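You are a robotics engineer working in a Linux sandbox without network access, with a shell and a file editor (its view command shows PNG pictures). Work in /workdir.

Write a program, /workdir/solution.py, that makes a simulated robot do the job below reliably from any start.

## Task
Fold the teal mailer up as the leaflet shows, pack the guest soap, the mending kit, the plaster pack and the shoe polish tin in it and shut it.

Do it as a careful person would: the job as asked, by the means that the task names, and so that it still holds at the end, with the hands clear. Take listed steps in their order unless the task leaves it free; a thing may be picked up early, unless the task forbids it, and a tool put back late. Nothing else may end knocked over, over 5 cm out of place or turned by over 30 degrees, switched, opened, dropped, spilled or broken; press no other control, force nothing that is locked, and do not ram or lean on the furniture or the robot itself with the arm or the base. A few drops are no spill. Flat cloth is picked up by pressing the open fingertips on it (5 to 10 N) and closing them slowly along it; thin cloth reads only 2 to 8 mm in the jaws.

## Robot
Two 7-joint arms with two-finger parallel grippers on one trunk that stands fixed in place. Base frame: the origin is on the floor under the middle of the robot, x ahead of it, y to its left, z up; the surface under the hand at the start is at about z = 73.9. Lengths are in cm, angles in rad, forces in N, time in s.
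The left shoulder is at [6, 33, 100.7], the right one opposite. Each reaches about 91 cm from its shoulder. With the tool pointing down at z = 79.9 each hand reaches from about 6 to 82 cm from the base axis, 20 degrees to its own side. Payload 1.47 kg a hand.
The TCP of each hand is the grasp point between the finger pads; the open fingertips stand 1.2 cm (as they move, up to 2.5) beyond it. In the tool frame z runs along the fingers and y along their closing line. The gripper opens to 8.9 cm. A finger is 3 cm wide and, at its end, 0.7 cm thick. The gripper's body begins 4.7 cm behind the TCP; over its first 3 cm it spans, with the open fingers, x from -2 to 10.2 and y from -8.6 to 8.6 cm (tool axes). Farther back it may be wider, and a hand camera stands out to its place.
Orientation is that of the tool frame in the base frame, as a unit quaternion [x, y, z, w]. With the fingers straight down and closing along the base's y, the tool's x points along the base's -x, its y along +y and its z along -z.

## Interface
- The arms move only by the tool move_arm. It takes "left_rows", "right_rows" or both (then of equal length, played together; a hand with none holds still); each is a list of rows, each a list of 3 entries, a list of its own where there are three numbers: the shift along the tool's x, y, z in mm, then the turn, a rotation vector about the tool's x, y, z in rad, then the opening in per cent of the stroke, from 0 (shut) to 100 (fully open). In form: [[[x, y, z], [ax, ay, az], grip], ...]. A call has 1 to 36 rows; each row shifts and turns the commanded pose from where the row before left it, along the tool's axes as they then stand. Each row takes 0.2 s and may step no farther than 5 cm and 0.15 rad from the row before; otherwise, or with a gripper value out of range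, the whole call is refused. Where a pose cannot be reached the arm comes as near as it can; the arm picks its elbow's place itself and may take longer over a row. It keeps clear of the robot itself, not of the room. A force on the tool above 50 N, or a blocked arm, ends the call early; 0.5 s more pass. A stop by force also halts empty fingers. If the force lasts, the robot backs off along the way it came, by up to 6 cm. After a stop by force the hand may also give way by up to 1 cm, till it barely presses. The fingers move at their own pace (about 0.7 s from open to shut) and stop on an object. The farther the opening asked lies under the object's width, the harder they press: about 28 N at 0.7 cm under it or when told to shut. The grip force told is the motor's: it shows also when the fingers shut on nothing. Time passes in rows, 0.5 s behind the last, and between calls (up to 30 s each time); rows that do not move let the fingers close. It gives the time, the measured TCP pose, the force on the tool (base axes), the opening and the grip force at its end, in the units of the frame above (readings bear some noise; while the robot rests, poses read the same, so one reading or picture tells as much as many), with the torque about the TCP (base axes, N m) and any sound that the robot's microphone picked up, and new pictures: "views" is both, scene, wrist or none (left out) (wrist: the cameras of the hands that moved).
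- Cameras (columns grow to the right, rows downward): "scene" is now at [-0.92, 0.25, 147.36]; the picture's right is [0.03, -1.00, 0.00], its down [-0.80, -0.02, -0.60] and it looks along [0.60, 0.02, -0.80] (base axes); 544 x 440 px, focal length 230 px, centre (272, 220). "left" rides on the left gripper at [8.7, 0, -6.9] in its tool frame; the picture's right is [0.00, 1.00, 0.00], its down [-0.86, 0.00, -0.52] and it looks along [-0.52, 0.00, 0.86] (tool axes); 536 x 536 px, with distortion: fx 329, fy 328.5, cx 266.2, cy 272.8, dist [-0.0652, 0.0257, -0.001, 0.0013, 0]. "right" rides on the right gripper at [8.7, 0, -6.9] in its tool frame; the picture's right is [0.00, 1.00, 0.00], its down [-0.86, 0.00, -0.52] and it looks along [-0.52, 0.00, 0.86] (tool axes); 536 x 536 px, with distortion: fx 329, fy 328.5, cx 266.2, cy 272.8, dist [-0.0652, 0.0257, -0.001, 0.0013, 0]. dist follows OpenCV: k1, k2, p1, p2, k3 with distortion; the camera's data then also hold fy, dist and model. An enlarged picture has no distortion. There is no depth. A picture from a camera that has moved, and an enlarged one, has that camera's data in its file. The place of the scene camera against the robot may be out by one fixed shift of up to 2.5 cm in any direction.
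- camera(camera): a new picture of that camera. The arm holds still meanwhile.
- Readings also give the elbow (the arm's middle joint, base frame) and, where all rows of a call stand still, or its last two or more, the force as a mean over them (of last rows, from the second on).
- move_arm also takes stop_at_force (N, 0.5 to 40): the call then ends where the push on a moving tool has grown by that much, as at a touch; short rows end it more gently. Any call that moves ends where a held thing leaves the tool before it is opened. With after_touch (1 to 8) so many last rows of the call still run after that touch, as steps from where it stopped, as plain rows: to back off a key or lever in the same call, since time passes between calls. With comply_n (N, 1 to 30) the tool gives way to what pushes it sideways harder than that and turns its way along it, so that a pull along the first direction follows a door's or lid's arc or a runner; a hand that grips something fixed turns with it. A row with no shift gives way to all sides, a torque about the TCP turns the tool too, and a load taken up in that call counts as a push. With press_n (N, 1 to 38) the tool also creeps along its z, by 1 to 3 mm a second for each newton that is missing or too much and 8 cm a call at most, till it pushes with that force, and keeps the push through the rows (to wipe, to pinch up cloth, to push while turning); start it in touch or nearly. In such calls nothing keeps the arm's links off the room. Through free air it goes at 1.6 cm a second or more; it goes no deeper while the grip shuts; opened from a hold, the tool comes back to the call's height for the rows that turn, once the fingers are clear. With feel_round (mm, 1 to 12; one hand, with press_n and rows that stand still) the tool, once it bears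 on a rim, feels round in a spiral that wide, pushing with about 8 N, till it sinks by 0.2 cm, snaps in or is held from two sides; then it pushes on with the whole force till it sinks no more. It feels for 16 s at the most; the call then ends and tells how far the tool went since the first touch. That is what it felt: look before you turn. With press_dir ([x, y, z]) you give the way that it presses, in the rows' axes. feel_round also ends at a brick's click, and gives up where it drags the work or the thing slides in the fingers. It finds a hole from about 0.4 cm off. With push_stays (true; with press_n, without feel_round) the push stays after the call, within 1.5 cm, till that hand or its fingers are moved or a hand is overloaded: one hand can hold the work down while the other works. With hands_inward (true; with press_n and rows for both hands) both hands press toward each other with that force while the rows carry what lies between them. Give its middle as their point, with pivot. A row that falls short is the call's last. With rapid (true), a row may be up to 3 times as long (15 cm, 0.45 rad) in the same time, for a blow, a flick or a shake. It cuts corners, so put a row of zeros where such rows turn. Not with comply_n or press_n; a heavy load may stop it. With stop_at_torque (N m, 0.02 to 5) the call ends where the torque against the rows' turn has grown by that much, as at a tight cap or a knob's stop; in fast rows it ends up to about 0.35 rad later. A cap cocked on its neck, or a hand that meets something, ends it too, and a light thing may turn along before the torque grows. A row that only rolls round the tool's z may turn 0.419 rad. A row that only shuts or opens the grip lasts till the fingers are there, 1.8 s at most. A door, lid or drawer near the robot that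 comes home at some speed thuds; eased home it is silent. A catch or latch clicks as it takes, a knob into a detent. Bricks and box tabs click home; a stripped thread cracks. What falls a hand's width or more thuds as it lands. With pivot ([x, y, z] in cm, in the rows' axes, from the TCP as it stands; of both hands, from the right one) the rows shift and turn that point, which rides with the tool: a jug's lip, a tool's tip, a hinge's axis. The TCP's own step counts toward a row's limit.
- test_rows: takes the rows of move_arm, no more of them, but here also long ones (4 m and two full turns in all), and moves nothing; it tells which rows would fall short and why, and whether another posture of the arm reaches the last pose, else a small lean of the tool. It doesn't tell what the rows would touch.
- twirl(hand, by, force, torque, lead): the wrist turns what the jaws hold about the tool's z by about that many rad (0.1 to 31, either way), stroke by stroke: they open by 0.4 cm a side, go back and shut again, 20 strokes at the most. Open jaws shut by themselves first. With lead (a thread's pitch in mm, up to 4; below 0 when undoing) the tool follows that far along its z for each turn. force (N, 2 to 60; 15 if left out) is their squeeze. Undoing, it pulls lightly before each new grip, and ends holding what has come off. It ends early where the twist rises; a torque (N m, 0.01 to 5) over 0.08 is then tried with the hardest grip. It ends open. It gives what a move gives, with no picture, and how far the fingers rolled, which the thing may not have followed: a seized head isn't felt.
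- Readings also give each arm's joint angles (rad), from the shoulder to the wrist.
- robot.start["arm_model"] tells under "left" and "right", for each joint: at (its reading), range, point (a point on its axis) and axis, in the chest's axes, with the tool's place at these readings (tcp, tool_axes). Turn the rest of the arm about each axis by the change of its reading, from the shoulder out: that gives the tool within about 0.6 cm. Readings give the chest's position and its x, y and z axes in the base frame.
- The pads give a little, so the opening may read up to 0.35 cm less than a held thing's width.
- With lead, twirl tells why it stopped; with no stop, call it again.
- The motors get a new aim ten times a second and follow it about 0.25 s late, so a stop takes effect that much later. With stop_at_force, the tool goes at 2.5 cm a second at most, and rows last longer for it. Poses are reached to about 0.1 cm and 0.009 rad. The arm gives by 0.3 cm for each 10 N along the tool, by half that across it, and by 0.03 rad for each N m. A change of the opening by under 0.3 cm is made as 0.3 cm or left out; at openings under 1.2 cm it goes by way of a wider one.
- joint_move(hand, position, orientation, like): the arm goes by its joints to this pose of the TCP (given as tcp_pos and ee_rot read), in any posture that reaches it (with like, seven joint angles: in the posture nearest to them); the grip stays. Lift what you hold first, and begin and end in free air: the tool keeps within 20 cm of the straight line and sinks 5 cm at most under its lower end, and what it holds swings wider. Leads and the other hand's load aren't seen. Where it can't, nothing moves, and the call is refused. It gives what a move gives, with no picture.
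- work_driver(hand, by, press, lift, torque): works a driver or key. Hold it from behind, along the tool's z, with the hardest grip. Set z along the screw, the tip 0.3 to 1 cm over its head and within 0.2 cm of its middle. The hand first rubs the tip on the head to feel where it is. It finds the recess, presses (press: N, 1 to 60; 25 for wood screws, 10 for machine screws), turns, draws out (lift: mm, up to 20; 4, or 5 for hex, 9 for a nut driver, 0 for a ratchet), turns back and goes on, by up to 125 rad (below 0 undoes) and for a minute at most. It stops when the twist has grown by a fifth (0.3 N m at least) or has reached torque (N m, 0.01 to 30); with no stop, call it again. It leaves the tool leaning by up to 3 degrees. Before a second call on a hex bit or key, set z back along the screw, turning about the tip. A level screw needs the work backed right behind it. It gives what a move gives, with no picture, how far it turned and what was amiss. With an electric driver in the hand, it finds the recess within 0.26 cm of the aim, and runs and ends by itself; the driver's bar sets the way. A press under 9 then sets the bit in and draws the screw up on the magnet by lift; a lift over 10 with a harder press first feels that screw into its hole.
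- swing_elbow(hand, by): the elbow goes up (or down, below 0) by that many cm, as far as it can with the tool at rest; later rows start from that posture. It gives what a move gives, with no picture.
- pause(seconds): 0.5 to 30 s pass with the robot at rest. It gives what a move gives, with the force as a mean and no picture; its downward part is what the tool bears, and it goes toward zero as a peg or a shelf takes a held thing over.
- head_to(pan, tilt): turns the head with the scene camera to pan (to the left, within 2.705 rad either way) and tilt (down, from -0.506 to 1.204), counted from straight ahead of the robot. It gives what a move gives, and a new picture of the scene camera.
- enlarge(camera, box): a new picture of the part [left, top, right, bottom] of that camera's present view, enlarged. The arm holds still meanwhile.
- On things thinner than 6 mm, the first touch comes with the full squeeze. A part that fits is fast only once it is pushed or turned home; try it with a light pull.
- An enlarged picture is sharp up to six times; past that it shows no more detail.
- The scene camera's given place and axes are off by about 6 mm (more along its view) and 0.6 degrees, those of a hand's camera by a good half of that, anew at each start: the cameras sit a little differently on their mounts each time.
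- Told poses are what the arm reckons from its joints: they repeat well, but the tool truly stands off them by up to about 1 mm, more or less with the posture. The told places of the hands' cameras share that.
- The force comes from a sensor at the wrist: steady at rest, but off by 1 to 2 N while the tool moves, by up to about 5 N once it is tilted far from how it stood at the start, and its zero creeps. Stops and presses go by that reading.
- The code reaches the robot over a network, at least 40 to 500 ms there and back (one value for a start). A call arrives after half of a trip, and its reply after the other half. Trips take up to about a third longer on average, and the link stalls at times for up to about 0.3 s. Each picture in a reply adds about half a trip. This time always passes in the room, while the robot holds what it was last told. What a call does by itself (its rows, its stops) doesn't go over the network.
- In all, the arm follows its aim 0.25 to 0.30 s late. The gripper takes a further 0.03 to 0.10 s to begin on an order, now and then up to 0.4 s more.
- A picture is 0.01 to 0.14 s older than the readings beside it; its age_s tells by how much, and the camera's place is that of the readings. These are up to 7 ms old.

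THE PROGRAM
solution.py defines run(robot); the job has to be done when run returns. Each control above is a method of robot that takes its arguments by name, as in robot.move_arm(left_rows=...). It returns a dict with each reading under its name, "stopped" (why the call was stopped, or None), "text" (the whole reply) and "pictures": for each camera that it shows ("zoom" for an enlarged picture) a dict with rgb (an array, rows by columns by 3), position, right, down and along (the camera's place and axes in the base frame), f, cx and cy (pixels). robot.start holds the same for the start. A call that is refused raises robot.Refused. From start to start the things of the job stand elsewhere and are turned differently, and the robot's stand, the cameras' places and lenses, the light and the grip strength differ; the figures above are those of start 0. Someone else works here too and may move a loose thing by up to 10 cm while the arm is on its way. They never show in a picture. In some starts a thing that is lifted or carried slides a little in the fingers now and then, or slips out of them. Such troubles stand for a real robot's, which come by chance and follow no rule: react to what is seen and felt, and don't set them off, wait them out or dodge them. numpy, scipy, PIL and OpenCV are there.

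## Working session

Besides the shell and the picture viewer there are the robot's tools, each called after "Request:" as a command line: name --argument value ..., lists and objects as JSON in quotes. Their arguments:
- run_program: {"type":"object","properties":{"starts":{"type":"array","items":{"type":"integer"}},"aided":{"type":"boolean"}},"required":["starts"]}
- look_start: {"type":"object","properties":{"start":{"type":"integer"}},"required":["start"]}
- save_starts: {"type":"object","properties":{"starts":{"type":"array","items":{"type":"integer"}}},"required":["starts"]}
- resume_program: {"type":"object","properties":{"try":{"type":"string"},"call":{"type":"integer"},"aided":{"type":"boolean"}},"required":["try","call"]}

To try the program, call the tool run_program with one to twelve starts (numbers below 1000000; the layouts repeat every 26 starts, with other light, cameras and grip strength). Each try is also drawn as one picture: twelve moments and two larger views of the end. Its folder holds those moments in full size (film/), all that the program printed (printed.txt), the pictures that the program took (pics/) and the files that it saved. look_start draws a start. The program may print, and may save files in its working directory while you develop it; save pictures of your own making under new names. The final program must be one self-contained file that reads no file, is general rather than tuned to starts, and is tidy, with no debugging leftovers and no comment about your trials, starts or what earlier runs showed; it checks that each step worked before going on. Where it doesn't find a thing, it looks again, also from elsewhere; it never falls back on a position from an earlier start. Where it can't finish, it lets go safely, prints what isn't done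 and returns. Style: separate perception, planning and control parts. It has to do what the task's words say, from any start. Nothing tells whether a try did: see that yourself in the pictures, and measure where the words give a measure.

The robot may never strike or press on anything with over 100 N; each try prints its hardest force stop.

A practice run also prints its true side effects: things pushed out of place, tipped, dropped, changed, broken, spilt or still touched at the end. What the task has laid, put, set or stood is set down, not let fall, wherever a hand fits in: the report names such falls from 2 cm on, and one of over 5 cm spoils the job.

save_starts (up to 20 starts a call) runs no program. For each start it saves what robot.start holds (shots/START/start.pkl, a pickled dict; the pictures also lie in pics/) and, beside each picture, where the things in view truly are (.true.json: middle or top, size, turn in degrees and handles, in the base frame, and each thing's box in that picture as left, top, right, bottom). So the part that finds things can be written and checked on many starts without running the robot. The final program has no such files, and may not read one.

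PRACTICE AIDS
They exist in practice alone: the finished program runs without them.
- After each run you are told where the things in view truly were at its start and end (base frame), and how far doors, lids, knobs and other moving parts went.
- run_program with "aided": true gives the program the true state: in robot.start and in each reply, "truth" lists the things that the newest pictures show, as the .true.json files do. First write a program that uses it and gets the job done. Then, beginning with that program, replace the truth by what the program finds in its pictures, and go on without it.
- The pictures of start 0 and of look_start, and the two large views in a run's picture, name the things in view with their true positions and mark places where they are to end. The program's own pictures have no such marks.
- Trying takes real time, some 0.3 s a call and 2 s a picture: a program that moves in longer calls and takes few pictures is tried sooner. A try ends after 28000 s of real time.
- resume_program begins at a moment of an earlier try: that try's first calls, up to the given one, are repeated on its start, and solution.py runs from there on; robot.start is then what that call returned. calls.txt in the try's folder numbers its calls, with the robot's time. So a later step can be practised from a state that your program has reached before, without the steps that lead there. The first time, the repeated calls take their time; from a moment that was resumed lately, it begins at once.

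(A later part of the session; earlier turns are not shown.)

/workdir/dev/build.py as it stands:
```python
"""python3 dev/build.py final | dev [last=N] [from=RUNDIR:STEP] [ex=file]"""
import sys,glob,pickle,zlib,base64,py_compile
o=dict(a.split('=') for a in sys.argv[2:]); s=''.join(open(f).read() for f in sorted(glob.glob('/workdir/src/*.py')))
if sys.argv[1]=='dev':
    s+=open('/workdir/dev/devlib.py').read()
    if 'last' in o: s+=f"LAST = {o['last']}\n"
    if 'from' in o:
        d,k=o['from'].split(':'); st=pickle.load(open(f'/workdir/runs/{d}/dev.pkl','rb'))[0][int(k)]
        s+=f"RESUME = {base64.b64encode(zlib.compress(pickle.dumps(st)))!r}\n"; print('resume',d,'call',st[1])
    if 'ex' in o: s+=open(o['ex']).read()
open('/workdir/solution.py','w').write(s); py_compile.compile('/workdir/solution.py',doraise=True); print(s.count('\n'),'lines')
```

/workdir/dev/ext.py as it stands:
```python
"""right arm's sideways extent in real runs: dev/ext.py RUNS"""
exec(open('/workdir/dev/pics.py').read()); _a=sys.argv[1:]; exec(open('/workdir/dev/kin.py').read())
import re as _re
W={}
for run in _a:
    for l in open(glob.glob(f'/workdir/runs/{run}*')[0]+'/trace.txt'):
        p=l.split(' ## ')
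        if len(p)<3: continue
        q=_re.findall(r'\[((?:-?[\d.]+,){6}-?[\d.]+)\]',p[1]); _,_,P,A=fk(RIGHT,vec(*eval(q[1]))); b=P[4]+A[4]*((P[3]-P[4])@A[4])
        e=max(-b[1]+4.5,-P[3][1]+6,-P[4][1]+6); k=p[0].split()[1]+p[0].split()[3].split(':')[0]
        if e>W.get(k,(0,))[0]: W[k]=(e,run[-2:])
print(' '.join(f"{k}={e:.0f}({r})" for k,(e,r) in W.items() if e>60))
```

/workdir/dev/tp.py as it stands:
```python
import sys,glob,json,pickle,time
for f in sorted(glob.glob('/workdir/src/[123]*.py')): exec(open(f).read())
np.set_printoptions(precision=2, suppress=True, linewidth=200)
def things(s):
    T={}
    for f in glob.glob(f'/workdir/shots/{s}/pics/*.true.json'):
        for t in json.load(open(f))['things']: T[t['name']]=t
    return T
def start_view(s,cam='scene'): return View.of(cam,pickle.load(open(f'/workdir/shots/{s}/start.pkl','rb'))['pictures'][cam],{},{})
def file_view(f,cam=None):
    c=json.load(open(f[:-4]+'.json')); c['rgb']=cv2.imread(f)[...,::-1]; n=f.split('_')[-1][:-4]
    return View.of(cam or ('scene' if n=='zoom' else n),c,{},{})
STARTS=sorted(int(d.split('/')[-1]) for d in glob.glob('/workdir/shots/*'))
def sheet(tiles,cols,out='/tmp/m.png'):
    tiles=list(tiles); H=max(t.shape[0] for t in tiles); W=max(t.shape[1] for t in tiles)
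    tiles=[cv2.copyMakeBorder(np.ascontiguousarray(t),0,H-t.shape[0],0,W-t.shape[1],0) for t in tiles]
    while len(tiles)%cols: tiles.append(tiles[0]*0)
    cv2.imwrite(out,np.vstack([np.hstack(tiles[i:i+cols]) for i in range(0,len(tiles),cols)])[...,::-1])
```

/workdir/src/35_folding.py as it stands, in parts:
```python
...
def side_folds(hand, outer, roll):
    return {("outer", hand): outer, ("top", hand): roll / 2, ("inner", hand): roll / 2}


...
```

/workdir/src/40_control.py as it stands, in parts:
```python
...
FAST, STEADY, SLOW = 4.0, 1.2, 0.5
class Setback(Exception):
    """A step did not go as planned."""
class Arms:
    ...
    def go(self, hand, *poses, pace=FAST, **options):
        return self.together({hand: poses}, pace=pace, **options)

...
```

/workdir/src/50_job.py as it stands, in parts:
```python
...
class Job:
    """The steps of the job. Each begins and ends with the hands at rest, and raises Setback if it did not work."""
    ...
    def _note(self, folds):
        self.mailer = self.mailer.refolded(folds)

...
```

```bash
cd /workdir && cp solution.py /tmp/pre_elbow.py && rm -rf /tmp/src_bak3 && cp -r src /tmp/src_bak3 && cat src/*.py > /tmp/now.py && diff /tmp/pre_elbow.py /tmp/now.py | head -90; cat dev/off.py; cat dev/kin.py | head -120
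```

```text
720c720
<     return [np.radians(-hand * bearing) - 1.3, 0.35, 1.5, 1.95, -0.35, 1.2, np.radians(hand * roll) + 0.3]
---
>     return [np.radians(-hand * bearing) - 1.0, 0.25, 1.1, 1.95, -0.2, 1.2, np.radians(hand * roll) + 0.2]
848c848
<     return -178 < roll < 140 and 22 < stretch(grip.pose, grip.hand) < FULL_STRETCH and not hand_meets(grip.pose, obstacles)
---
>     return -168 < roll < 150 and 22 < stretch(grip.pose, grip.hand) < FULL_STRETCH and not hand_meets(grip.pose, obstacles)
1022c1022
<     aim = -4, np.interp(outer + roll, (30, 96), (38, 25)), np.interp(outer, (25, 60), (-158, -180))
---
>     aim = -4, np.interp(outer + roll, (30, 96), (38, 25)), np.interp(outer, (25, 80), (-140, -180))
1034c1034
<     return site.on(hand).pose((-0.8, 21.2, 1.0), (-4, 38, -158))
---
>     return site.on(hand).pose((-0.8, 21.2, 1.15), (-4, 38, -140))
1136a1137,1138
>             for hand in paths:
>                 self._keep_elbow_in(hand)
1161a1164,1174
>     def _splay(self, hand):
>         """How far the elbow stands out sideways from over the line between shoulder and wrist."""
>         line = wrist_joint(self.pose[hand], self.elbow(hand)) - SHOULDER[hand]
>         return (self.elbow(hand) - SHOULDER[hand]) @ unit(np.cross(UP, line)) * hand
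> 
>     def _keep_elbow_in(self, hand):
>         """The arm knows nothing of the walls beside the table."""
>         if self._splay(hand) > 8 and hand * self.elbow(hand)[1] > 44:
>             with suppress(Setback):
>                 self._call(self.robot.swing_elbow, hand=HAND[hand], by=25)
> 
1163,1166c1176,1177
<         """Whether the shoulder has wound itself up or the elbow has swung in or far out."""
<         swing, lift = self.reply[HAND[hand] + "_joint angles"][:2]
<         outward = unit(np.cross(UP, self.pose[hand].tip - SHOULDER[hand])) * hand
<         return abs(swing) > 2.3 or lift < 0 or not 3 < (self.elbow(hand) - SHOULDER[hand]) @ outward < 19
---
>         """Whether the shoulder has wound itself up or the elbow has swung inward."""
>         return abs(self.reply[HAND[hand] + "_joint angles"][0]) > 2.3 or self._splay(hand) < -4
1736c1747
<         arms.go(hand, *(self.mailer.site.on(hand).pose((1, 27, 16), (0, 35, heading)) for heading in (-60, -145)))
---
>         arms.go(hand, *(self.mailer.site.on(hand).pose((1, 27, 16), (0, 35, heading)) for heading in (-60, -125)))
1863,1945d1873
< 
< 
< # ---------------- dev only ----------------
< import time as _time, os as _os, pickle as _pickle
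< np.set_printoptions(precision=1, suppress=True, linewidth=200)
< OFFLINE = False
< _NAMES = {'front wall': 'front', 'back wall': 'back', 'lid': 'lid', 'tuck flap': 'tuck'}
< _SHORT = {'front': 'F', 'back': 'B', 'lid': 'LID', 'tuck': 'TUCK', 'floor': 'FL'}
< for _s, _n in ((LEFT, 'left'), (RIGHT, 'right')):
<     for _a, _b, _c in (('inner wall', 'inner', 'IN'), ('wall top', 'top', 'TOP'), ('outer wall', 'outer', 'OUT'), ('front ear', 'front ear', 'FE'), ('back ear', 'back ear', 'BE'), ('lid wing', 'wing', 'W')):
<         _NAMES[_n + ' ' + _a] = (_b, _s); _SHORT[_b, _s] = _n[0] + _c
< def truth_folds(r):
<     return {_NAMES[t['name'][12:]]: t['now'] for t in r.get('truth') or [] if 'now' in t and t['name'][12:] in _NAMES}
< def fold_str(f):
<     return ' '.join(sorted(f"{_SHORT[k]}={v:.0f}" for k, v in f.items() if abs(v) >= 1.5))
< def truth_thing(r, name):
<     return next((t for t in r.get('truth') or [] if t['name'] == name), None)
< def truth_line(r):
<     m = truth_thing(r, 'teal mailer')
<     return (f"M{m['centre']}y{m['yaw'] + 90:.0f}t{m['tilt']} ".replace(', ', ',') if m else '') + fold_str(truth_folds(r))
< def truth_site(r, z=None):
<     m = truth_thing(r, 'teal mailer')
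<     return Site(vec(m['centre'][0], m['centre'][1], m['foot_top_z'][0] if z is None else z), wrap(m['yaw'] + 90))
< def extra_text(r):
<     return [l[:300].replace("out of reach, approached as far as the arm can","OOR").replace("the force on the tool changed by as much as was asked","TOUCH") for l in r['text'].split('\n') if not l.startswith(('time_s', 'left_', 'right_', 'chest', 'head', 'stops so far', 'left joints', 'right joints'))]
< import sys as _sys, base64 as _b64, zlib as _zlib, traceback as _tb, dataclasses as _dc
< def plain(x):
<     if _dc.is_dataclass(x): return ('@', type(x).__name__, [plain(getattr(x, f.name)) for f in _dc.fields(x)])
<     if isinstance(x, dict): return ('@', 'dict', [(plain(k), plain(v)) for k, v in x.items()])
<     return x
< def unplain(x):
<     if isinstance(x, tuple) and len(x) == 3 and isinstance(x[0], str) and x[0] == '@':
<         return {unplain(k): unplain(v) for k, v in x[2]} if x[1] == 'dict' else globals()[x[1]](*map(unplain, x[2]))
<     return x
< class Spy:
<     """counts calls, writes trace.txt and the data of each picture"""
<     def __init__(s, robot): s.r = robot; s.start = robot.start; s.Refused = robot.Refused; s.n = 0; s.out = open('trace.txt', 'w'); s.pics = []; s.job = None; s.step = 0; s.last = robot.start; s.known = {}
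<     def __getattr__(s, name):
<         def call(**k):
<             where = [f'{f.name}:{f.lineno}' for f in _tb.extract_stack() if hasattr(Job, f.name)]
<             r = getattr(s.r, name)(**k); s.n += 1; s.last = r; s.known.update(truth_folds(r))
<             line = f"{s.n} s{s.step} {name[:4]} {where[-1] if where else ''} t{r.get('time_s', 0):.0f} "
<             if 'left_force' in r and name not in ('camera', 'enlarge'):
<                 line += ' '.join(f"{n[0]}F{','.join(f'{x:.0f}' for x in r[n + '_force'])}w{r[n + '_gripper_width']:.2f}" for n in ('left', 'right')).replace('-0,', '0,').replace('-0w', '0w') + ' '
<             line += truth_line(r) + ' ' + ' '.join(extra_text(r) if name not in ('camera', 'enlarge') else [])
<             if 'left_force' in r: line += ' ## ' + ' '.join(str(np.round(r[n + '_joint angles'], 1).tolist()) + str(r[n + '_tcp_pos']) + f"g{r[n + '_grip_force']:.0f}" for n in ('left', 'right')).replace(', ', ',')
"""offline IK/clearance of the real Job: python3 dev/off.py EDGE_X EDGE_YAW [first last] ; env START=n uses that start's things"""
import sys, glob, inspect, json, os
exec(open('/workdir/dev/tp.py').read())
for f in sorted(glob.glob('/workdir/src/[4-6]*.py')) + ['/workdir/dev/kin.py']: exec(compile(open(f).read(), f, 'exec'))
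ARGS = [float(a) for a in sys.argv[1:]]
_rec = {}
def _wrap(name):
    old = getattr(Site, name)
    def new(self, panel, spot, folds, *a, **k):
        p = old(self, panel, spot, folds, *a, **k); _rec[id(p)] = (p, dict(folds), panel, self, name); return p
    setattr(Site, name, new)
_wrap('against'); _wrap('pinching')
_sr, _lp, _lq, _op = side_roll, lid_push, lid_press, Pose.opened
def side_roll(m, h, roll, *a): p = _sr(m, h, roll, *a); _rec[id(p)] = (p, {**m.folds, **side_folds(h, 90, roll)}, ('inner', h), m.site, 'pinching'); return p
def lid_push(s, h, l, t, *a): p = _lp(s, h, l, t, *a); _rec[id(p)] = (p, {**JOB.mailer.folds, 'lid': l, 'tuck': t}, 'tuck', s, 'against'); return p
def lid_press(s, h, l, *a): p = _lq(s, h, l, *a); _rec[id(p)] = (p, {**JOB.mailer.folds, 'lid': min(l, 90), 'tuck': 100}, 'lid', s, 'against'); return p
_wp = wing_push
def wing_push(m, h, a, *g): p = _wp(m, h, a, *g); _rec[id(p)] = (p, {**m.folds, ('wing', h): a}, ('wing', h), m.site, 'against'); return p
class OffArms(Arms):
    f = {}; touch = {h: None for h in HAND}; known = None
    def press(s, *a): pass
    def holds(s, *a): return True
    heard = property(lambda s: 'click, click', lambda s, v: None)
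    def measured(s, h):
        p = super().measured(h); return _op(p, .8) if inspect.stack(0)[1].function == '_fold_wing' else p
    def together(s, paths, pace=FAST, **o):
        worst = {}; fr = [f for f in inspect.stack(0) if '50_job' in f.filename]
        if JOB.mailer is not s.known: s.known = JOB.mailer; s.f, s._site = dict(s.known.folds), s.known.site
        for i in range(max(map(len, paths.values()))):
            goal = {h: [p[min(i, len(p) - 1)]] for h, p in paths.items()}; f0, s0 = dict(s.f), s._site; was = dict(s.touch)
            for h, (p,) in goal.items():
                if id(p) in _rec and (len(paths) == 1 or h == next(iter(paths))): _, s.f, pan, st, kind = _rec[id(p)]; s._site = st.on(LEFT)
                s.touch[h] = _rec[id(p)][2:5:2] if id(p) in _rec else None
            steps = s._steps(goal, 1.5)
            for k, step in enumerate(steps):
                a = (k + 1) / len(steps); f = {n: f0.get(n, 0) * (1 - a) + s.f.get(n, 0) * a for n in {*f0, *s.f}}
                st = Site(s0.origin * (1 - a) + s._site.origin * a, s0.yaw * (1 - a) + s._site.yaw * a)
                for h in HAND:
                    p = step.get(h, s.pose[h]); ts = [t for t in (s.touch[h], was[h]) if t]
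                    if apart(p.tip, st.origin) > 36 or fr[0].function == '_slide_blank': continue
                    for d, part, n in card_clear(st, p, f):
                        if d > 0.4: break
                        if part in ('tip', 'finger') and (d > 0.1 or n not in ('floor', 'table') and not (os.environ.get('TIPS') and h in paths and pace == FAST)): continue
                        if part == 'link' and (h not in paths or d > .2): continue
                        if n == 'table' and JOB.edge.local(p.tip)[0] < 0: continue
                        if any(n == t[0] and (part == 'tip' or t[1] == 'pinching' and part in ('finger', 'link')) for t in ts): continue
                        key = HAND[h][0] + '.' + part + '/' + nm(n)
                        if d < worst.get(key, (9,))[0]: worst[key] = (d, i)
            Arms.together(s, goal, pace=max(pace, 2))
        if fr[0].function == '_slide_blank': JOB.mailer = Mailer(fr[0].frame.f_locals['course'][-1], {})
        rep = s.robot.report(); w = ' '.join(f"{k}:{d:.1f}@{i}" for k, (d, i) in sorted(worst.items(), key=lambda x: (x[0].split('/')[0][2:] in ('tip', 'finger'), x[1]))[:4])
        if rep or w: print(' ', fr[0].function[:12], fr[0].lineno, rep, w)
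        return 'stop_at_force' in o and fr[0].function in ('_set_down', '_press_lid')
class OffEyes:
    wood = None
    def __getattr__(s, n): return lambda *a, **k: None
LASTP = {}
class Keep(dict):
    def pop(s, k, *a): LASTP[k] = s[k]; return dict.pop(s, k)
def find_good(view, wood, edge, good, *a, **k): return [LASTP[good]]
def flap_angle(*a): return 90
JOB = Job(Fake()); JOB.arms = OffArms(JOB.arms.robot); JOB.eyes = OffEyes()
for n in dir(Job):
    if n == 'look' or n.startswith('_confirm') or n.startswith('_measure'): setattr(JOB, n, lambda *a, **k: None)
_pl = JOB._press_lid; JOB._press_lid = lambda h: (_pl(h), JOB._note({'lid': 90, 'tuck': 90}))
JOB.edge = Site(vec(ARGS[0], 0, 74), ARGS[1]); JOB.bench = work_bench(JOB.edge); JOB.mailer = Mailer(brink(JOB.edge, JOB.bench), {})
T = things(int(os.environ.get('START', 0))); JOB.places = Keep({g: Place(vec(*T[g.name]['centre'][:2], 74), T[g.name]['yaw']) for g in GOODS})
if 'START' in os.environ: JOB.mailer = Mailer(Site(vec(*T['teal mailer']['centre'][:2], 74), wrap(T['teal mailer']['yaw'] + 90)), {})
_p = Plan(JOB.mailer.site.point(4, 0, 0), 80, .5); _l = JOB.edge.local(_p.points()) - (0, JOB.edge.local(_p.middle)[1], 0)
JOB.room = Room(_p, np.minimum(62 - abs(_l[..., 1]), 46 - _l[..., 0])); print('bench', JOB.bench.origin, JOB.bench.yaw)
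first, last = (int(ARGS[2]), int(ARGS[3])) if len(ARGS) > 2 else (1, 99)
JOB.rest(); _tg = OffArms.together
for i, (name, step, *_) in enumerate(steps_of(JOB)):
    if i == 0 or i > last: continue
    if i < first:
        OffArms.together = lambda s, *a, **k: 'stop_at_force' in k and inspect.stack(0)[2].function == '_set_down'
        if 1 < i < 9: step()
        continue
    OffArms.together = _tg; print(i, name, f'{JOB.arms.robot.time:.0f}s'); step()
print(f'{JOB.arms.robot.time:.0f}s')
"""offline IK + clearance. exec after the src parts."""
import pickle, numpy as np
from scipy.spatial import cKDTree
np.set_printoptions(precision=2, suppress=True, linewidth=200)
START0 = pickle.load(open('/workdir/shots/0/start.pkl','rb'))
import os
NULLGAIN=float(os.environ.get('NG',0.3))
def fk(hand, q):
    m = START0['arm_model'][HAND[hand]]; R = np.eye(3); t = vec(0,0,100.68); P=[]; A=[]
    for i in range(7):
        p = vec(*m['point'][i]); a = unit(m['axis'][i]); P.append(R@p+t); A.append(R@a)
        B = turn(a, np.degrees(q[i]-m['at'][i])); t = t + R@(p-B@p); R = R@B
    return R@vec(*m['tcp'])+t, R@np.array(m['tool_axes']).T, np.array(P), np.array(A)
RANGE = np.array(START0['arm_model']['left']['range'])
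def ik(hand, q, tcp, rot, iters=12):
    q = q.copy()
    for it in range(iters):
        p,R,P,A = fk(hand,q)
        e = np.r_[(tcp-p)/30, cv2.Rodrigues(rot@R.T)[0].ravel()]
        if it>1 and np.abs(e).max()<3e-4: break
        J = np.vstack([np.cross(A,p-P).T/30, A.T])
        W = np.ones(7)
        for _ in range(2):
            Jw = J*W; Ji = Jw.T@np.linalg.inv(Jw@Jw.T+4e-4*np.eye(6)); dq = Ji@e
            if it<2:
                g = np.zeros(7); g[:3] = np.cross(A[:3],P[3]-P[:3])@vec(0,0.35*hand,1)/30*NULLGAIN
                lim = np.maximum(0,np.abs(q-RANGE.mean(1))-(np.ptp(RANGE,axis=1)/2-0.4)); g -= np.sign(q-RANGE.mean(1))*lim*0.5
                dq += (np.eye(7)-Ji@Jw)@(g*W)
            hit = (q+dq<RANGE[:,0])|(q+dq>RANGE[:,1])
            if not hit.any(): break
            W[hit]=0
        q = np.clip(q+dq*min(1,0.3/(np.abs(dq).max()+1e-9)),RANGE[:,0],RANGE[:,1]); q[3]=max(q[3],0.42)
    p,R,P,A = fk(hand,q)
    return q, np.linalg.norm(tcp-p)+30*np.linalg.norm(cv2.Rodrigues(rot@R.T)[0]), P
def boxpts(x,y,z,d=0.6):
    g=[np.linspace(a,b,max(2,int(np.ceil((b-a)/d))+1)) for a,b in (x,y,z)]
    G=np.stack(np.meshgrid(*g,indexing='ij'),-1); m=np.ones(G.shape[:3],bool); m[1:-1,1:-1,1:-1]=False; return G[m]
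def tube(a,b,r,d=0.8):
    a=vec(*a);b=vec(*b); L=np.linalg.norm(b-a); w=(b-a)/L; x=unit(np.cross(w,[.3,.5,.81])); y=np.cross(w,x)
    return np.array([a+w*s+r*(np.cos(t)*x+np.sin(t)*y) for s in np.linspace(0,L,int(L/d)+2) for t in np.linspace(0,2*np.pi,int(6.3*r/d)+3)])
_cam = boxpts((-1.3,1.3),(-1.3,1.3),(-2.7,-0.1))@turn((0,1,0),-31.2).T+vec(8.7,0,-6.9)
_body = boxpts((-3.75,3.75),(-5,5),(-15,-4.7),0.8); _body=_body*np.c_[np.where(np.abs(_body[:,1])>3,1-(np.abs(_body[:,1])-3)*0.15,1),np.ones((len(_body),2))]
FIXED = {'body':_body,'conn':boxpts((-6,-3.7),(-1.6,1.6),(-12.5,-8.5)),'cam':np.vstack([_cam,tube((3.7,0,-12.5),(9.2,0,-8.3),0.5)]),'flange':tube((0,0,-15),(0,0,-28),4,1.2)}
_cache={}
def hand_parts(w):
    k=round(w,1)
    if k not in _cache:
        t=finger_reach(k); h=k/2
        fin=np.vstack([boxpts((-1.5,1.5),(h,h+.65),(t-4,t-1.5),.4),boxpts((-.8,.8),(h+.65,h+1.3),(t-4,t-1.5),.4)])
        tip=np.vstack([boxpts((-1.5,1.5),(h,h+.65),(t-1.5,t),.3),boxpts((-.6,.6),(h+.65,h+1.3),(t-1.5,t-.85),.3)])
        a=np.arcsin((h-.89)/5.5); piv=vec(0,3.5,-8.45); kn=turn((1,0,0),-np.degrees(a)-9.3)@(vec(0,5.1,-3.7)-piv)+piv
        pr=[(h+.2,t-4,1.6),(h+1.7,t-4.6,1.6),(h+3.0,t-5.65,1.2),(kn[1],kn[2],.7),(kn[1]*.5+2.4,kn[2]*.5-4.2,.7)]
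        link=np.array([(x*(p[2]+s*(q[2]-p[2])),p[0]+s*(q[0]-p[0]),p[1]+s*(q[1]-p[1])) for p,q in zip(pr,pr[1:]) for s in np.linspace(0,1,6) for x in (-1,-.5,0,.5,1)])
        link=np.vstack([link,[(x,h+.2+s*(1.3-h-.2),t-4.4+s*(-7-t+4.4)) for s in np.linspace(0,1,8) for x in (-1.7,0,1.7)]])
        m=lambda P: np.vstack([P,P*(1,-1,1)])
        _cache[k]={**FIXED,'tip':m(tip),'finger':m(fin),'link':m(link)}
    return _cache[k]
def world_parts(pose): return {k:v@pose.rot.T+pose.tcp for k,v in hand_parts(pose.width).items()}
def poly_dist(P2,poly):
    a=np.array(poly); b=np.roll(a,-1,0); d=b-a; r=P2[:,None]-a; t=np.clip((r*d).sum(-1)/(d*d).sum(-1),0,1)
    dist=np.linalg.norm(r-t[...,None]*d,axis=-1).min(1)
    cond=((a[:,1]>P2[:,None,1])!=(b[:,1]>P2[:,None,1]))&(P2[:,None,0]<a[:,0]+(P2[:,None,1]-a[:,1])*d[:,0]/np.where(d[:,1]==0,1e-9,d[:,1]))
    return np.where(cond.sum(1)%2==1,0,dist)
def card_clear(site,pose,folds,skip=()):
    out=[]; fr=panel_frames(folds); s=site.on(LEFT)
    for part,P in world_parts(pose).items():
        L=s.local(P); out.append((P[:,2].min()-74,part,'table'))
        for n,(R,t) in fr.items():
            if part=='tip' and n in skip: continue
            Q=(L-t)@R; near=np.abs(Q[:,2]-.15)<3
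            if not near.any(): continue
            Q=Q[near]; out.append((np.hypot(poly_dist(Q[:,:2],PANELS[n].outline),Q[:,2]-.15).min()-.15,part,n))
    return sorted(out,key=lambda x:x[0])
def arm_pts(P): return np.vstack([tube(P[3],P[4],4.5,2),tube(P[4],P[6]+unit(P[4]-P[6])*5,4.5,2)])
def hands_clear(a,b,Pa=None,Pb=None):
    A=world_parts(a);B=world_parts(b)
    if Pa is not None: A['arm']=arm_pts(Pa); B['arm']=arm_pts(Pb)
    nb=np.concatenate([[k]*len(v) for k,v in B.items()]); tr=cKDTree(np.vstack(list(B.values()))); best=(99,'','')
    for k,v in A.items():
        d,i=tr.query(v,distance_upper_bound=12); j=d.argmin()
        if d[j]<best[0]: best=(d[j],k,str(nb[i[j]]))
    return best
class Fake:
    """stands in for the robot: integrates rows, runs IK"""
    def __init__(s):
        s.start=dict(START0); s.q={h:np.array(START0['arm_model'][HAND[h]]['at']) for h in HAND}
        s.t={h:(vec(*START0[HAND[h]+'_tcp_pos']),Rotation.from_quat(START0[HAND[h]+'_ee_rot']).as_matrix(),8.88) for h in HAND}; s.P={h:fk(h,s.q[h])[2] for h in HAND}; s.reset(); s.time=0
    def reset(s): s.stat={h:dict(err=0,stretch=0,lim=9,j=0,jump=0,j6=9) for h in HAND}; s.hh=(99,'','')
    def pose(s,h): p,R,w=s.t[h]; return Pose(p+R[:,2]*finger_reach(w),R,w)
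    def move_arm(s,left_rows=None,right_rows=None,**kw):
        rows={h:r for h,r in ((LEFT,left_rows),(RIGHT,right_rows)) if r}
        n=len(next(iter(rows.values()))); s.time+=n*.2+.8
        for i in range(n):
            for h,r in rows.items():
                sh,tw,g=r[i]; assert np.linalg.norm(sh)<=50 and np.linalg.norm(tw)<=.15,(sh,tw)
                p,R,w=s.t[h]; s.t[h]=(p+R@vec(*sh)/10,R@Rotation.from_rotvec(tw).as_matrix(),g*.0888)
                q,err,P=ik(h,s.q[h],*s.t[h][:2]); st=s.stat[h]; st['jump']=max(st['jump'],np.abs(q-s.q[h]).max()); s.q[h]=q; s.P[h]=P
                st['err']=max(st['err'],err); st['j6']=min(st['j6'],q[5]); st['stretch']=max(st['stretch'],np.linalg.norm(P[4]-P[0]))
                b=P[4]+fk(h,q)[3][4]*((P[3]-P[4])@fk(h,q)[3][4]); st['ext']=max(st.get('ext',0),h*b[1]+4.5,h*P[3][1]+6,h*P[4][1]+6)
                mg=np.minimum(q-RANGE[:,0],RANGE[:,1]-q)
                if mg.min()<st['lim']: st['lim']=mg.min(); st['j']=mg.argmin()+1
            if i%2==0 or i==n-1: s.hh=min(s.hh,hands_clear(s.pose(LEFT),s.pose(RIGHT),s.P[LEFT],s.P[RIGHT]))
        r={'text':'','stopped':None,'time_s':s.time}
        for h in HAND:
            p,R,w=s.t[h]; n=HAND[h]; r.update({n+'_tcp_pos':p,n+'_ee_rot':Rotation.from_matrix(R).as_quat(),n+'_gripper_width':w,n+'_force':[0,0,0],n+'_elbow':s.P[h][3],n+'_joint angles':s.q[h]})
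        return r
    def joint_move(s,hand,position,orientation,like):
        h=LEFT if hand=='left' else RIGHT; s.t[h]=(vec(*position),Rotation.from_quat(orientation).as_matrix(),s.t[h][2]); s.q[h]=vec(*like)
        s.q[h]=ik(h,s.q[h],*s.t[h][:2],40)[0]
        return s.move_arm(**{hand+'_rows':[[[0,0,0],[0,0,0],s.t[h][2]/.0888]]})
    def swing_elbow(s,hand,by):
        h=LEFT if hand=='left' else RIGHT; z0=s.P[h][3][2]; s.swings=getattr(s,'swings',0)+1
        for i in range(150):
            p,R,P,A=fk(h,s.q[h]); J=np.vstack([np.cross(A,p-P).T/30, A.T]); n=np.linalg.svd(J)[2][-1]; d=(np.cross(A[:3],P[3]-P[:3]).T@n[:3])
            if P[3][2]>z0+by or abs(d[2])<0.08*np.linalg.norm(d): break
            s.q[h]=ik(h,s.q[h]+n*np.sign(d[2])*.05,*s.t[h][:2])[0]
        return s.move_arm(**{hand+'_rows':[[[0,0,0],[0,0,0],s.t[h][2]/.0888]]})
    def report(s):
        o=' '.join(f"{HAND[h][0]}["+(f"X{st['ext']:.0f} " if h<0 and st.get('ext',0)>62 else '')+(f"str{st['stretch']:.1f}" if st['stretch']>61 else '')+(f" J{st['j']}:{st['lim']:.2f}" if st['lim']<.15 else '')+(f" SING{st['j6']:.2f}" if st['j6']<.25 else '')+(f" ERR{st['err']:.1f}" if st['err']>.15 else '')+(f" JUMP{st['jump']:.1f}" if st['jump']>.45 else '')+']' for h,st in s.stat.items() if st['stretch'])
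        if s.hh[0]<4: o+=f" hh{s.hh[0]:.1f}:{s.hh[1]}/{s.hh[2]}"
```

```bash
cd /workdir && cat > ex/lock2.py <<'EOF'

def _click_home(self, hand):
    arms, over = self.arms, partial(over_side_wall, self.mailer.site, hand)
    arms.go(hand, over(8.75, 1.5, 2.0), over(9.25, 1.8, 1.0), *[over(9.27, 1.8)] * 3, pace=0.12)
    arms.go(hand, over(9.5, 1.8), pace=0.12)
    for _ in range(3):
        for p in ([over(9.85, 1.6, 1.5)] * 3, [over(9.85, 0.8, 1.5)], [over(9.4, 0.7, 1.5)], [over(9.0, 0.7, 1.5)], [over(9.0, 1.8, 1.5)]):
            arms.go(hand, *p, pace=0.1)
    arms.go(hand, *[over(9.5, 1.3, 2.2)] * 2, over(9.5, 8, 2.2), over(9.4, 8), over(9.4, 7.2))
    arms.go(hand, over(9.4, 5.3), pace=0.3)
    arms.go(hand, over(9.4, 9), pace=STEADY)
    if "click" in arms.heard:
        arms.heard = ""
        self.locked.add(hand)
        return self._note({"front": 90, "back": 90, **side_folds(hand, 90, 180)})
    raise Setback("the side wall did not click home")
Job._click_home = _click_home
EOF
python3 dev/build.py dev ex=ex/lock2.py
```

```text
1973 lines
```

Request:
run_program --starts '[4,3]' --aided true

```text
start 4: the program ran to its end; ended at 825 s after 363 calls; force stops 1, the hardest at 50 N; side effects: none; picture: runs/044_start4/film.png
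truly, at the start (base frame, cm): teal mailer middle [59.0, 8.1, 73.2], turned 140.0 degrees; guest soap middle [52.4, 38.3, 73.9], turned -27.0 degrees; teal mailer inside top [58.7, 7.8, 73.3], turned 140.0 degrees; mending kit middle [75.1, 42.7, 73.9], turned -140.0 degrees; plaster pack middle [65.7, -15.0, 73.9], turned 115.0 degrees; shoe polish tin middle [57.9, -20.7, 73.9], turned 37.0 degrees; teal mailer right inner wall middle [44.2, 20.6, 73.2], turned to 0.0 degrees (shut 90.0, open 0.0); teal mailer right wall top middle [46.7, 18.4, 73.2], turned to 0.0 degrees (shut 90.0, open 0.0); teal mailer right outer wall middle [49.3, 16.3, 73.2], turned to -0.0 degrees (shut 90.0, open 0.0); teal mailer right front ear middle [55.5, 21.9, 73.2], turned to -0.0 degrees (shut 90.0, open 0.0); teal mailer tuck flap middle [43.0, -10.7, 73.2], turned to -0.0 degrees (shut 90.0, open 0.0); teal mailer lid middle [48.1, -4.7, 73.2], turned to -0.0 degrees (shut 90.0, open 0.0); teal mailer right back ear middle [44.7, 9.2, 73.2], turned to 0.0 degrees (shut 90.0, open 0.0); teal mailer left lid wing middle [56.3, -11.6, 73.2], turned to 0.0 degrees (shut 90.0, open 0.0); teal mailer right lid wing middle [40.0, 2.2, 73.2], turned to 0.0 degrees (shut 90.0, open 0.0); teal mailer back wall middle [53.5, 1.6, 73.2], turned to -0.0 degrees (shut 90.0, open 0.0)
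truly, at the end (base frame, cm): mending kit middle [50.4, 3.6, 74.2], turned -93.0 degrees; teal mailer right wall top middle [51.3, -9.6, 79.3], turned to 92.1 degrees (shut 90.0, open 0.0); teal mailer left wall top middle [51.9, 8.9, 79.3], turned to 89.1 degrees (shut 90.0, open 0.0); teal mailer right outer wall middle [51.3, -9.9, 76.3], turned to 89.6 degrees (shut 90.0, open 0.0); teal mailer right inner wall middle [51.3, -9.2, 76.3], turned to 87.3 degrees (shut 90.0, open 0.0); teal mailer left outer wall middle [51.9, 9.3, 76.3], turned to 89.5 degrees (shut 90.0, open 0.0); teal mailer right lid wing middle [51.4, -8.7, 76.8], turned to 91.2 degrees (shut 90.0, open 0.0); teal mailer left inner wall middle [51.9, 8.6, 76.3], turned to 90.2 degrees (shut 90.0, open 0.0); teal mailer left lid wing middle [52.0, 8.1, 76.8], turned to 91.3 degrees (shut 90.0, open 0.0)
truly, parts that move: teal mailer right inner wall turns from 90 (shut) to 0 (open) degrees: 0 at the start, 0 to 109.2 on the way, 87.3 at the end; teal mailer right wall top turns from 90 (shut) to 0 (open) degrees: 0 at the start, 0 to 99.3 on the way, 92.1 at the end; teal mailer right outer wall turns from 90 (shut) to 0 (open) degrees: -0 at the start, -0 to 90.4 on the way, 89.6 at the end; teal mailer right front ear turns from 90 (shut) to 0 (open) degrees: -0 at the start, -27.1 to 172 on the way, 89.5 at the end; teal mailer tuck flap turns from 90 (shut) to 0 (open) degrees: -0 at the start, -0 to 118 on the way, 88.1 at the end; teal mailer lid turns from 90 (shut) to 0 (open) degrees: -0 at the start, -26.6 to 91.5 on the way, 91.5 at the end; teal mailer right back ear turns from 90 (shut) to 0 (open) degrees: 0 at the start, -1 to 161.9 on the way, 89.5 at the end; teal mailer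 left lid wing turns from 90 (shut) to 0 (open) degrees: 0 at the start, -1.5 to 172 on the way, 91.3 at the end
Setback: stopped in row 2 (right hand): the force on the tool passed its limit at 50 N (the readings are from after the stop); the commanded pose is now the measured one
finished

start 3: the program ran to its end; ended at 754 s after 378 calls; force stops 1, the hardest at 54 N; side effects: none; picture: runs/044_start3/film.png
truly, at the start (base frame, cm): teal mailer middle [55.9, -7.3, 74.2], turned -88.0 degrees; guest soap middle [53.7, 21.1, 75.0], turned -120.0 degrees; teal mailer inside top [56.3, -7.2, 74.4], turned -88.0 degrees; mending kit middle [80.1, 25.5, 74.9], turned 43.0 degrees; plaster pack middle [51.2, -49.0, 74.9], turned 21.0 degrees; shoe polish tin middle [60.1, -41.2, 74.9], turned -43.0 degrees; teal mailer right front ear middle [48.0, -19.1, 74.2], turned to -0.0 degrees (shut 90.0, open 0.0); teal mailer right inner wall middle [56.6, -26.6, 74.2], turned to 0.0 degrees (shut 90.0, open 0.0); teal mailer right wall top middle [56.4, -23.3, 74.2], turned to 0.0 degrees (shut 90.0, open 0.0); teal mailer right outer wall middle [56.3, -19.9, 74.2], turned to -0.0 degrees (shut 90.0, open 0.0); teal mailer left front ear middle [47.2, 4.1, 74.2], turned to -0.0 degrees (shut 90.0, open 0.0); teal mailer left inner wall middle [55.3, 12.1, 74.2], turned to 0.0 degrees (shut 90.0, open 0.0); teal mailer front wall middle [47.5, -7.5, 74.2], turned to 0.0 degrees (shut 90.0, open 0.0); teal mailer left wall top middle [55.4, 8.8, 74.2], turned to 0.0 degrees (shut 90.0, open 0.0); teal mailer right back ear middle [64.6, -18.6, 74.2], turned to 0.0 degrees (shut 90.0, open 0.0); teal mailer left outer wall middle [55.5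, 5.4, 74.2], turned to -0.0 degrees (shut 90.0, open 0.0)
truly, at the end (base frame, cm): teal mailer middle [50.9, -1.2, 74.2], turned -85.0 degrees; guest soap middle [64.1, 31.5, 75.0], turned -119.0 degrees; teal mailer inside top [51.3, -1.2, 74.4], turned -85.0 degrees; mending kit middle [80.1, 25.5, 74.9], turned 43.0 degrees; plaster pack middle [51.2, -49.0, 74.9], turned 21.0 degrees; shoe polish tin middle [60.1, -41.2, 74.9], turned -43.0 degrees; teal mailer right inner wall middle [52.5, -20.5, 74.4], turned to 0.3 degrees (shut 90.0, open 0.0); teal mailer right lid wing middle [58.0, -11.3, 85.5], turned to -0.1 degrees (shut 90.0, open 0.0); teal mailer right wall top middle [52.2, -17.2, 74.3], turned to 0.4 degrees (shut 90.0, open 0.0); teal mailer left lid wing middle [56.2, 10.0, 85.5], turned to -0.6 degrees (shut 90.0, open 0.0); teal mailer right outer wall middle [51.9, -13.8, 74.3], turned to 0.7 degrees (shut 90.0, open 0.0); teal mailer right front ear middle [48.7, -10.7, 77.1], turned to 88.6 degrees (shut 90.0, open 0.0); teal mailer right back ear middle [54.7, -10.5, 77.1], turned to 80.4 degrees (shut 90.0, open 0.0); teal mailer left wall top middle [50.2, 8.0, 80.4], turned to 71.2 degrees (shut 90.0, open 0.0); teal mailer left outer wall middle [50.1, 8.4, 77.3], turned to 89.8 degrees (shut 90.0, open 0.0); teal mailer left inner wall middle [50.2, 7.7, 77.5], turned to 107.8 degrees (shut 90.0, open 0.0)
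truly, parts that move: teal mailer right front ear turns from 90 (shut) to 0 (open) degrees: -0 at the start, -28.7 to 172 on the way, 88.6 at the end; teal mailer right inner wall turns from 90 (shut) to 0 (open) degrees: 0 at the start, 0 to 0.3 on the way, 0.3 at the end; teal mailer right wall top turns from 90 (shut) to 0 (open) degrees: 0 at the start, 0 to 0.5 on the way, 0.4 at the end; teal mailer right outer wall turns from 90 (shut) to 0 (open) degrees: -0 at the start, -0 to 6.9 on the way, 0.7 at the end; teal mailer left front ear turns from 90 (shut) to 0 (open) degrees: -0 at the start, -28.7 to 172 on the way, 89.5 at the end; teal mailer left inner wall turns from 90 (shut) to 0 (open) degrees: 0 at the start, 0 to 110.7 on the way, 107.8 at the end; teal mailer front wall turns from 90 (shut) to 0 (open) degrees: 0 at the start, 0 to 147.7 on the way, 91.4 at the end; teal mailer left wall top turns from 90 (shut) to 0 (open) degrees: 0 at the start, 0 to 101.6 on the way, 71.2 at the end
Setback: a pose is out of reach
Setback: the side wall did not click home
Setback: stopped in row 5 (left hand): the force on the tool passed its limit at 54 N (the readings are from after the stop); the commanded pose is now the measured one
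Setback: the side wall did not click home
Setback: the side wall did not click home
GAVE UP 6 locking the left wall
```

```bash
cd /workdir && echo S4; grep -n -B6 -A3 "passed its limit" runs/044_start4/trace.txt | cut -c1-330; grep -c " swin " runs/044_start4/trace.txt runs/044_start3/trace.txt; python3 dev/ext.py 044; dev/t 044_start4 '6|7' 1 | grep -E "_click_home" | cut -c1-120
```

```text
S4
56-47 s1 move _slide_blank:1524 t100 lF0,1,1w0.00 rF-2,0,2w0.00 M[54.5,6.5,73.2]y-74t0   ## [0.0,0.2,0.6,2.5,-0.3,0.4,1.8][36.69,8.79,75.35]g22 [0.0,0.9,0.4,1.4,-0.5,0.7,1.8][71.36,-12.33,75.5]g20 ## gu[52.4,38.3,73.9]y-27t0 me[75.1,42.7,73.9]y-140t0 pl[57.0,-35.9,73.9]y115t0 sh[66.3,-29.0,73.9]y37t0
57-48 s1 move _slide_blank:1527 t102 lF0,0,0w0.00 rF0,0,-1w0.00 M[54.5,6.5,73.2]y-74t0   ## [-0.0,-0.0,0.7,2.5,0.0,0.7,1.6][36.65,8.75,83.36]g21 [-0.0,0.8,0.4,1.4,-0.4,0.9,1.8][71.39,-12.43,83.45]g20 ## gu[52.4,38.3,73.9]y-27t0 me[75.1,42.7,73.9]y-140t0 pl[57.0,-35.9,73.9]y115t0 sh[66.3,-29.0,73.9]y37t0
58-49 s1 move rest:1454 t105 lF0,1,1w0.00 rF0,0,0w0.00 M[54.5,6.5,73.2]y-74t0   ## [-0.2,-0.0,0.0,2.0,0.0,1.1,-0.9][50.54,44.09,98.12]g21 [-1.0,-0.1,0.8,2.0,0.0,1.1,-0.9][50.69,-44.07,98.1]g19 ## gu[52.4,38.3,73.9]y-27t0 me[75.1,42.7,73.9]y-140t0 pl[57.0,-35.9,73.9]y115t0 sh[66.3,-29.0,73.9]y37t0
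59-50 s1 enla look:1429 t0 M[54.5,6.5,73.2]y-74t0   ## gu[52.4,38.3,73.9]y-27t0 me[75.1,42.7,73.9]y-140t0 pl[57.0,-35.9,73.9]y115t0 sh[66.3,-29.0,73.9]y37t0
60-50 s1 fit1 m1.00 d-0.1,-0.1,-0  0.1s
61-51 s1 move _slide_blank:1521 t110 lF0,1,0w0.00 rF0,0,0w0.00 M[54.5,6.5,73.2]y-74t0   ## [0.2,0.8,0.0,1.5,-0.0,0.8,1.5][67.73,18.7,77.27]g22 [-1.3,-0.6,2.0,2.3,0.9,0.8,0.9][41.05,-5.72,77.3]g20 ## gu[52.4,38.3,73.9]y-27t0 me[75.1,42.7,73.9]y-140t0 pl[57.0,-35.9,73.9]y115t0 sh[66.3,-29.0,73.9]y37t0
62:52 s1 move _slide_blank:1522 t111 lF0,0,1w0.00 rF-1,0,2w0.00 M[54.5,6.5,73.2]y-74t0  stopped in row 2 (right hand): the force on the tool passed its limit at 50 N (the readings are from after the stop); the commanded pose is now the measured one ## [0.2,0.8,0.0,1.5,-0.0,0.8,1.5][67.74,18.7,75.43]g22 [-1.4,-0.7,2.1,2.3,0.9,0.8
63-53 s1 move _release:1592 t113 lF0,1,0w1.20 rF0,0,1w0.00 M[54.5,6.4,73.2]y-74t0   ## [0.2,0.7,0.0,1.6,-0.0,0.8,1.5][67.58,18.74,77.49]g0 [-1.4,-0.7,2.1,2.3,0.9,0.8,0.9][41.13,-5.7,75.54]g19 ## gu[52.4,38.3,73.9]y-27t0 me[75.1,42.7,73.9]y-140t0 pl[57.0,-35.9,73.9]y115t0 sh[66.3,-29.0,73.9]y37t0
64-54 s1 move _release:1595 t114 lF0,1,0w1.20 rF-1,0,1w0.00 M[54.5,6.4,73.2]y-74t0   ## [0.2,0.6,0.0,1.5,-0.0,0.9,1.5][67.29,18.82,84.56]g0 [-1.4,-0.7,2.1,2.3,0.9,0.8,0.9][41.12,-5.7,75.54]g19 ## gu[52.4,38.3,73.9]y-27t0 me[75.1,42.7,73.9]y-140t0 pl[57.0,-35.9,73.9]y115t0 sh[66.3,-29.0,73.9]y37t0
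65-55 s1 move _withdraw:1460 t116 lF0,1,0w1.20 rF0,0,1w0.00 M[54.5,6.4,73.2]y-74t0   ## [0.1,0.5,-0.0,1.6,0.0,1.0,1.4][67.26,26.94,88.5]g0 [-1.4,-0.7,2.1,2.3,0.9,0.8,0.9][41.13,-5.71,75.54]g20 ## gu[52.4,38.3,73.9]y-27t0 me[75.1,42.7,73.9]y-140t0 pl[57.0,-35.9,73.9]y115t0 sh[66.3,-29.0,73.9]y37t0
runs/044_start4/trace.txt:11
runs/044_start3/trace.txt:21

184  _click_home:960 lF1,4,1w0.96 rF-2,-2,13w0.32 M[51.6,-0.1,73.2]y0t0 lIN=109 lTOP=71 
185  _click_home:961 lF2,2,1w0.96 rF-2,-2,13w0.32 M[51.6,-0.1,73.2]y0t0 lIN=109 lTOP=71 
186  _click_home:964 lw1.47 rF-2,-1,11w0.32 M[51.6,0.0,73.2]y0t0 lIN=99 lTOP=81 heard: click, click
187  _click_home:964 lF1,-1,2w1.47 rF-2,0,11w0.32 M[51.6,0.0,73.2]y0t0 F=90 lIN=99 lTOP=82 
188  _click_home:964 lw1.44 rF-2,-1,11w0.32 M[51.6,0.0,73.2]y0t0 F=90 lIN=98 lTOP=82 
189  _click_home:964 lF0,5,2w1.52 rF-2,-1,11w0.32 M[51.6,0.0,73.2]y0t0 F=90 lIN=98 lTOP=82 
190  _click_home:964 lF1,4,-1w1.52 rF-1,-2,11w0.32 M[51.6,-0.1,73.4]y0t1 F=90 lIN=98 lTOP=82 
191  _click_home:964 lw1.47 rF0,-1,9w0.32 M[51.6,-0.1,73.2]y0t0 lIN=98 lTOP=82 
192  _click_home:964 lF1,0,2w1.47 rF0,-1,8w0.32 M[51.6,-0.1,73.2]y0t0 F=90 lIN=97 lTOP=83 
193  _click_home:964 lw1.44 rF0,-1,9w0.32 M[51.6,-0.1,73.2]y0t0 F=90 lIN=96 lTOP=83 
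194  _click_home:964 lF1,4,2w1.52 rF0,-1,9w0.32 M[51.6,-0.1,73.2]y0t0 F=90 lIN=96 lTOP=83 
195  _click_home:964 lF0,4,-1w1.52 rF0,-2,9w0.32 M[51.6,-0.1,73.4]y0t1 F=90 lIN=96 lTOP=83 
196  _click_home:964 lw1.47 rF1,-1,8w0.32 M[51.6,-0.1,73.2]y0t0 lIN=97 lTOP=84 
197  _click_home:964 lw1.47 rF0,-1,8w0.32 M[51.6,-0.1,73.2]y0t0 B=91 lIN=97 lTOP=84 
198  _click_home:964 lw1.44 rF1,-1,8w0.32 M[51.6,-0.1,73.2]y0t0 F=91 lIN=96 lTOP=84 
199  _click_home:964 lF0,4,2w1.52 rF1,-1,7w0.32 M[51.6,-0.1,73.2]y0t0 F=91 lIN=96 lTOP=84 
200  _click_home:964 lF0,4,-2w1.52 rF-2,-3,9w0.32 M[51.6,-0.2,73.4]y0t1 F=91 lIN=96 lTOP=84 
201  _click_home:965 rF0,-2,8w0.32 M[51.6,-0.2,73.2]y0t0 lIN=96 lTOP=84 
202  _click_home:966 lF-7,6,23w0.00 rF1,-2,8w0.32 M[51.6,-0.2,73.2]y0t0 
203  _click_home:967 rF0,-2,8w0.32 M[51.6,-0.2,73.2]y0t0 
225  _click_home:960 lF0,2,3w0.96 rF0,-2,-1w0.91 M[51.6,-0.3,73.2]y-1t0 rIN=109 rTOP=71 
226  _click_home:961 lF0,0,3w0.96 rw0.91 M[51.6,-0.4,73.2]y-1t0 rIN=109 rTOP=71 
227  _click_home:964 lF0,-1,4w0.96 rF0,2,0w1.63 M[51.6,-0.4,73.2]y-1t0 rIN=103 rTOP=77 
228  _click_home:964 lF1,-2,1w0.96 rF0,2,2w1.63 M[51.6,-0.4,73.2]y-1t0 rIN=100 rTOP=80 heard: click, click
229  _click_home:964 lF0,1,4w0.96 rw1.60 M[51.6,-0.3,73.2]y-1t0 rIN=99 rTOP=80 
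230  _click_home:964 lF0,1,2w0.96 rF0,-2,0w1.60 M[51.6,-0.3,73.2]y-1t0 rIN=99 rTOP=80 
231  _click_home:964 lF0,1,2w0.96 rw1.60 M[51.6,-0.3,73.2]y-1t0 rIN=99 rTOP=80 
232  _click_home:964 lF0,0,3w0.96 rF0,2,0w1.63 M[51.6,-0.4,73.2]y-1t0 rIN=99 rTOP=82 
233  _click_home:964 lF1,-1,3w0.96 rF0,2,1w1.63 M[51.6,-0.4,73.2]y-1t0 rIN=98 rTOP=82 
234  _click_home:964 lF0,2,3w0.96 rw1.60 M[51.6,-0.3,73.2]y-1t0 rIN=97 rTOP=82 
235  _click_home:964 lF-1,3,4w0.96 rF0,-2,0w1.60 M[51.6,-0.3,73.2]y-1t0 rIN=97 rTOP=82 
236  _click_home:964 lF1,2,3w0.96 rF0,-2,0w1.60 M[51.6,-0.3,73.3]y-1t1 rIN=97 rTOP=82 
237  _click_home:964 lF0,0,3w0.96 rw1.60 M[51.6,-0.4,73.2]y-1t0 rIN=97 rTOP=82 
238  _click_home:964 lF-1,1,3w0.96 rw1.60 M[51.6,-0.3,73.2]y-1t0 rIN=97 rTOP=84 
239  _click_home:964 lF0,2,3w0.96 rw1.60 M[51.6,-0.3,73.2]y-1t0 rIN=96 rTOP=83 
240  _click_home:964 lF-1,2,3w0.96 rF0,-2,0w1.60 M[51.6,-0.3,73.2]y-1t0 rIN=96 rTOP=83 
241  _click_home:964 lF0,4,3w0.96 rF0,-2,-1w1.63 M[51.6,-0.3,73.4]y-1t1 rIN=96 rTOP=83 
242  _click_home:965 lF0,2,2w0.96 M[51.6,-0.3,73.2]y-1t0 rIN=96 rTOP=83 
243  _click_home:966 lF1,2,2w0.96 rF-9,-5,24w0.00 M[51.6,-0.3,73.2]y-1t0 rTOP=93 
244  _click_home:967 lF0,2,2w0.96 M[51.6,-0.4,73.2]y-1t0 
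```

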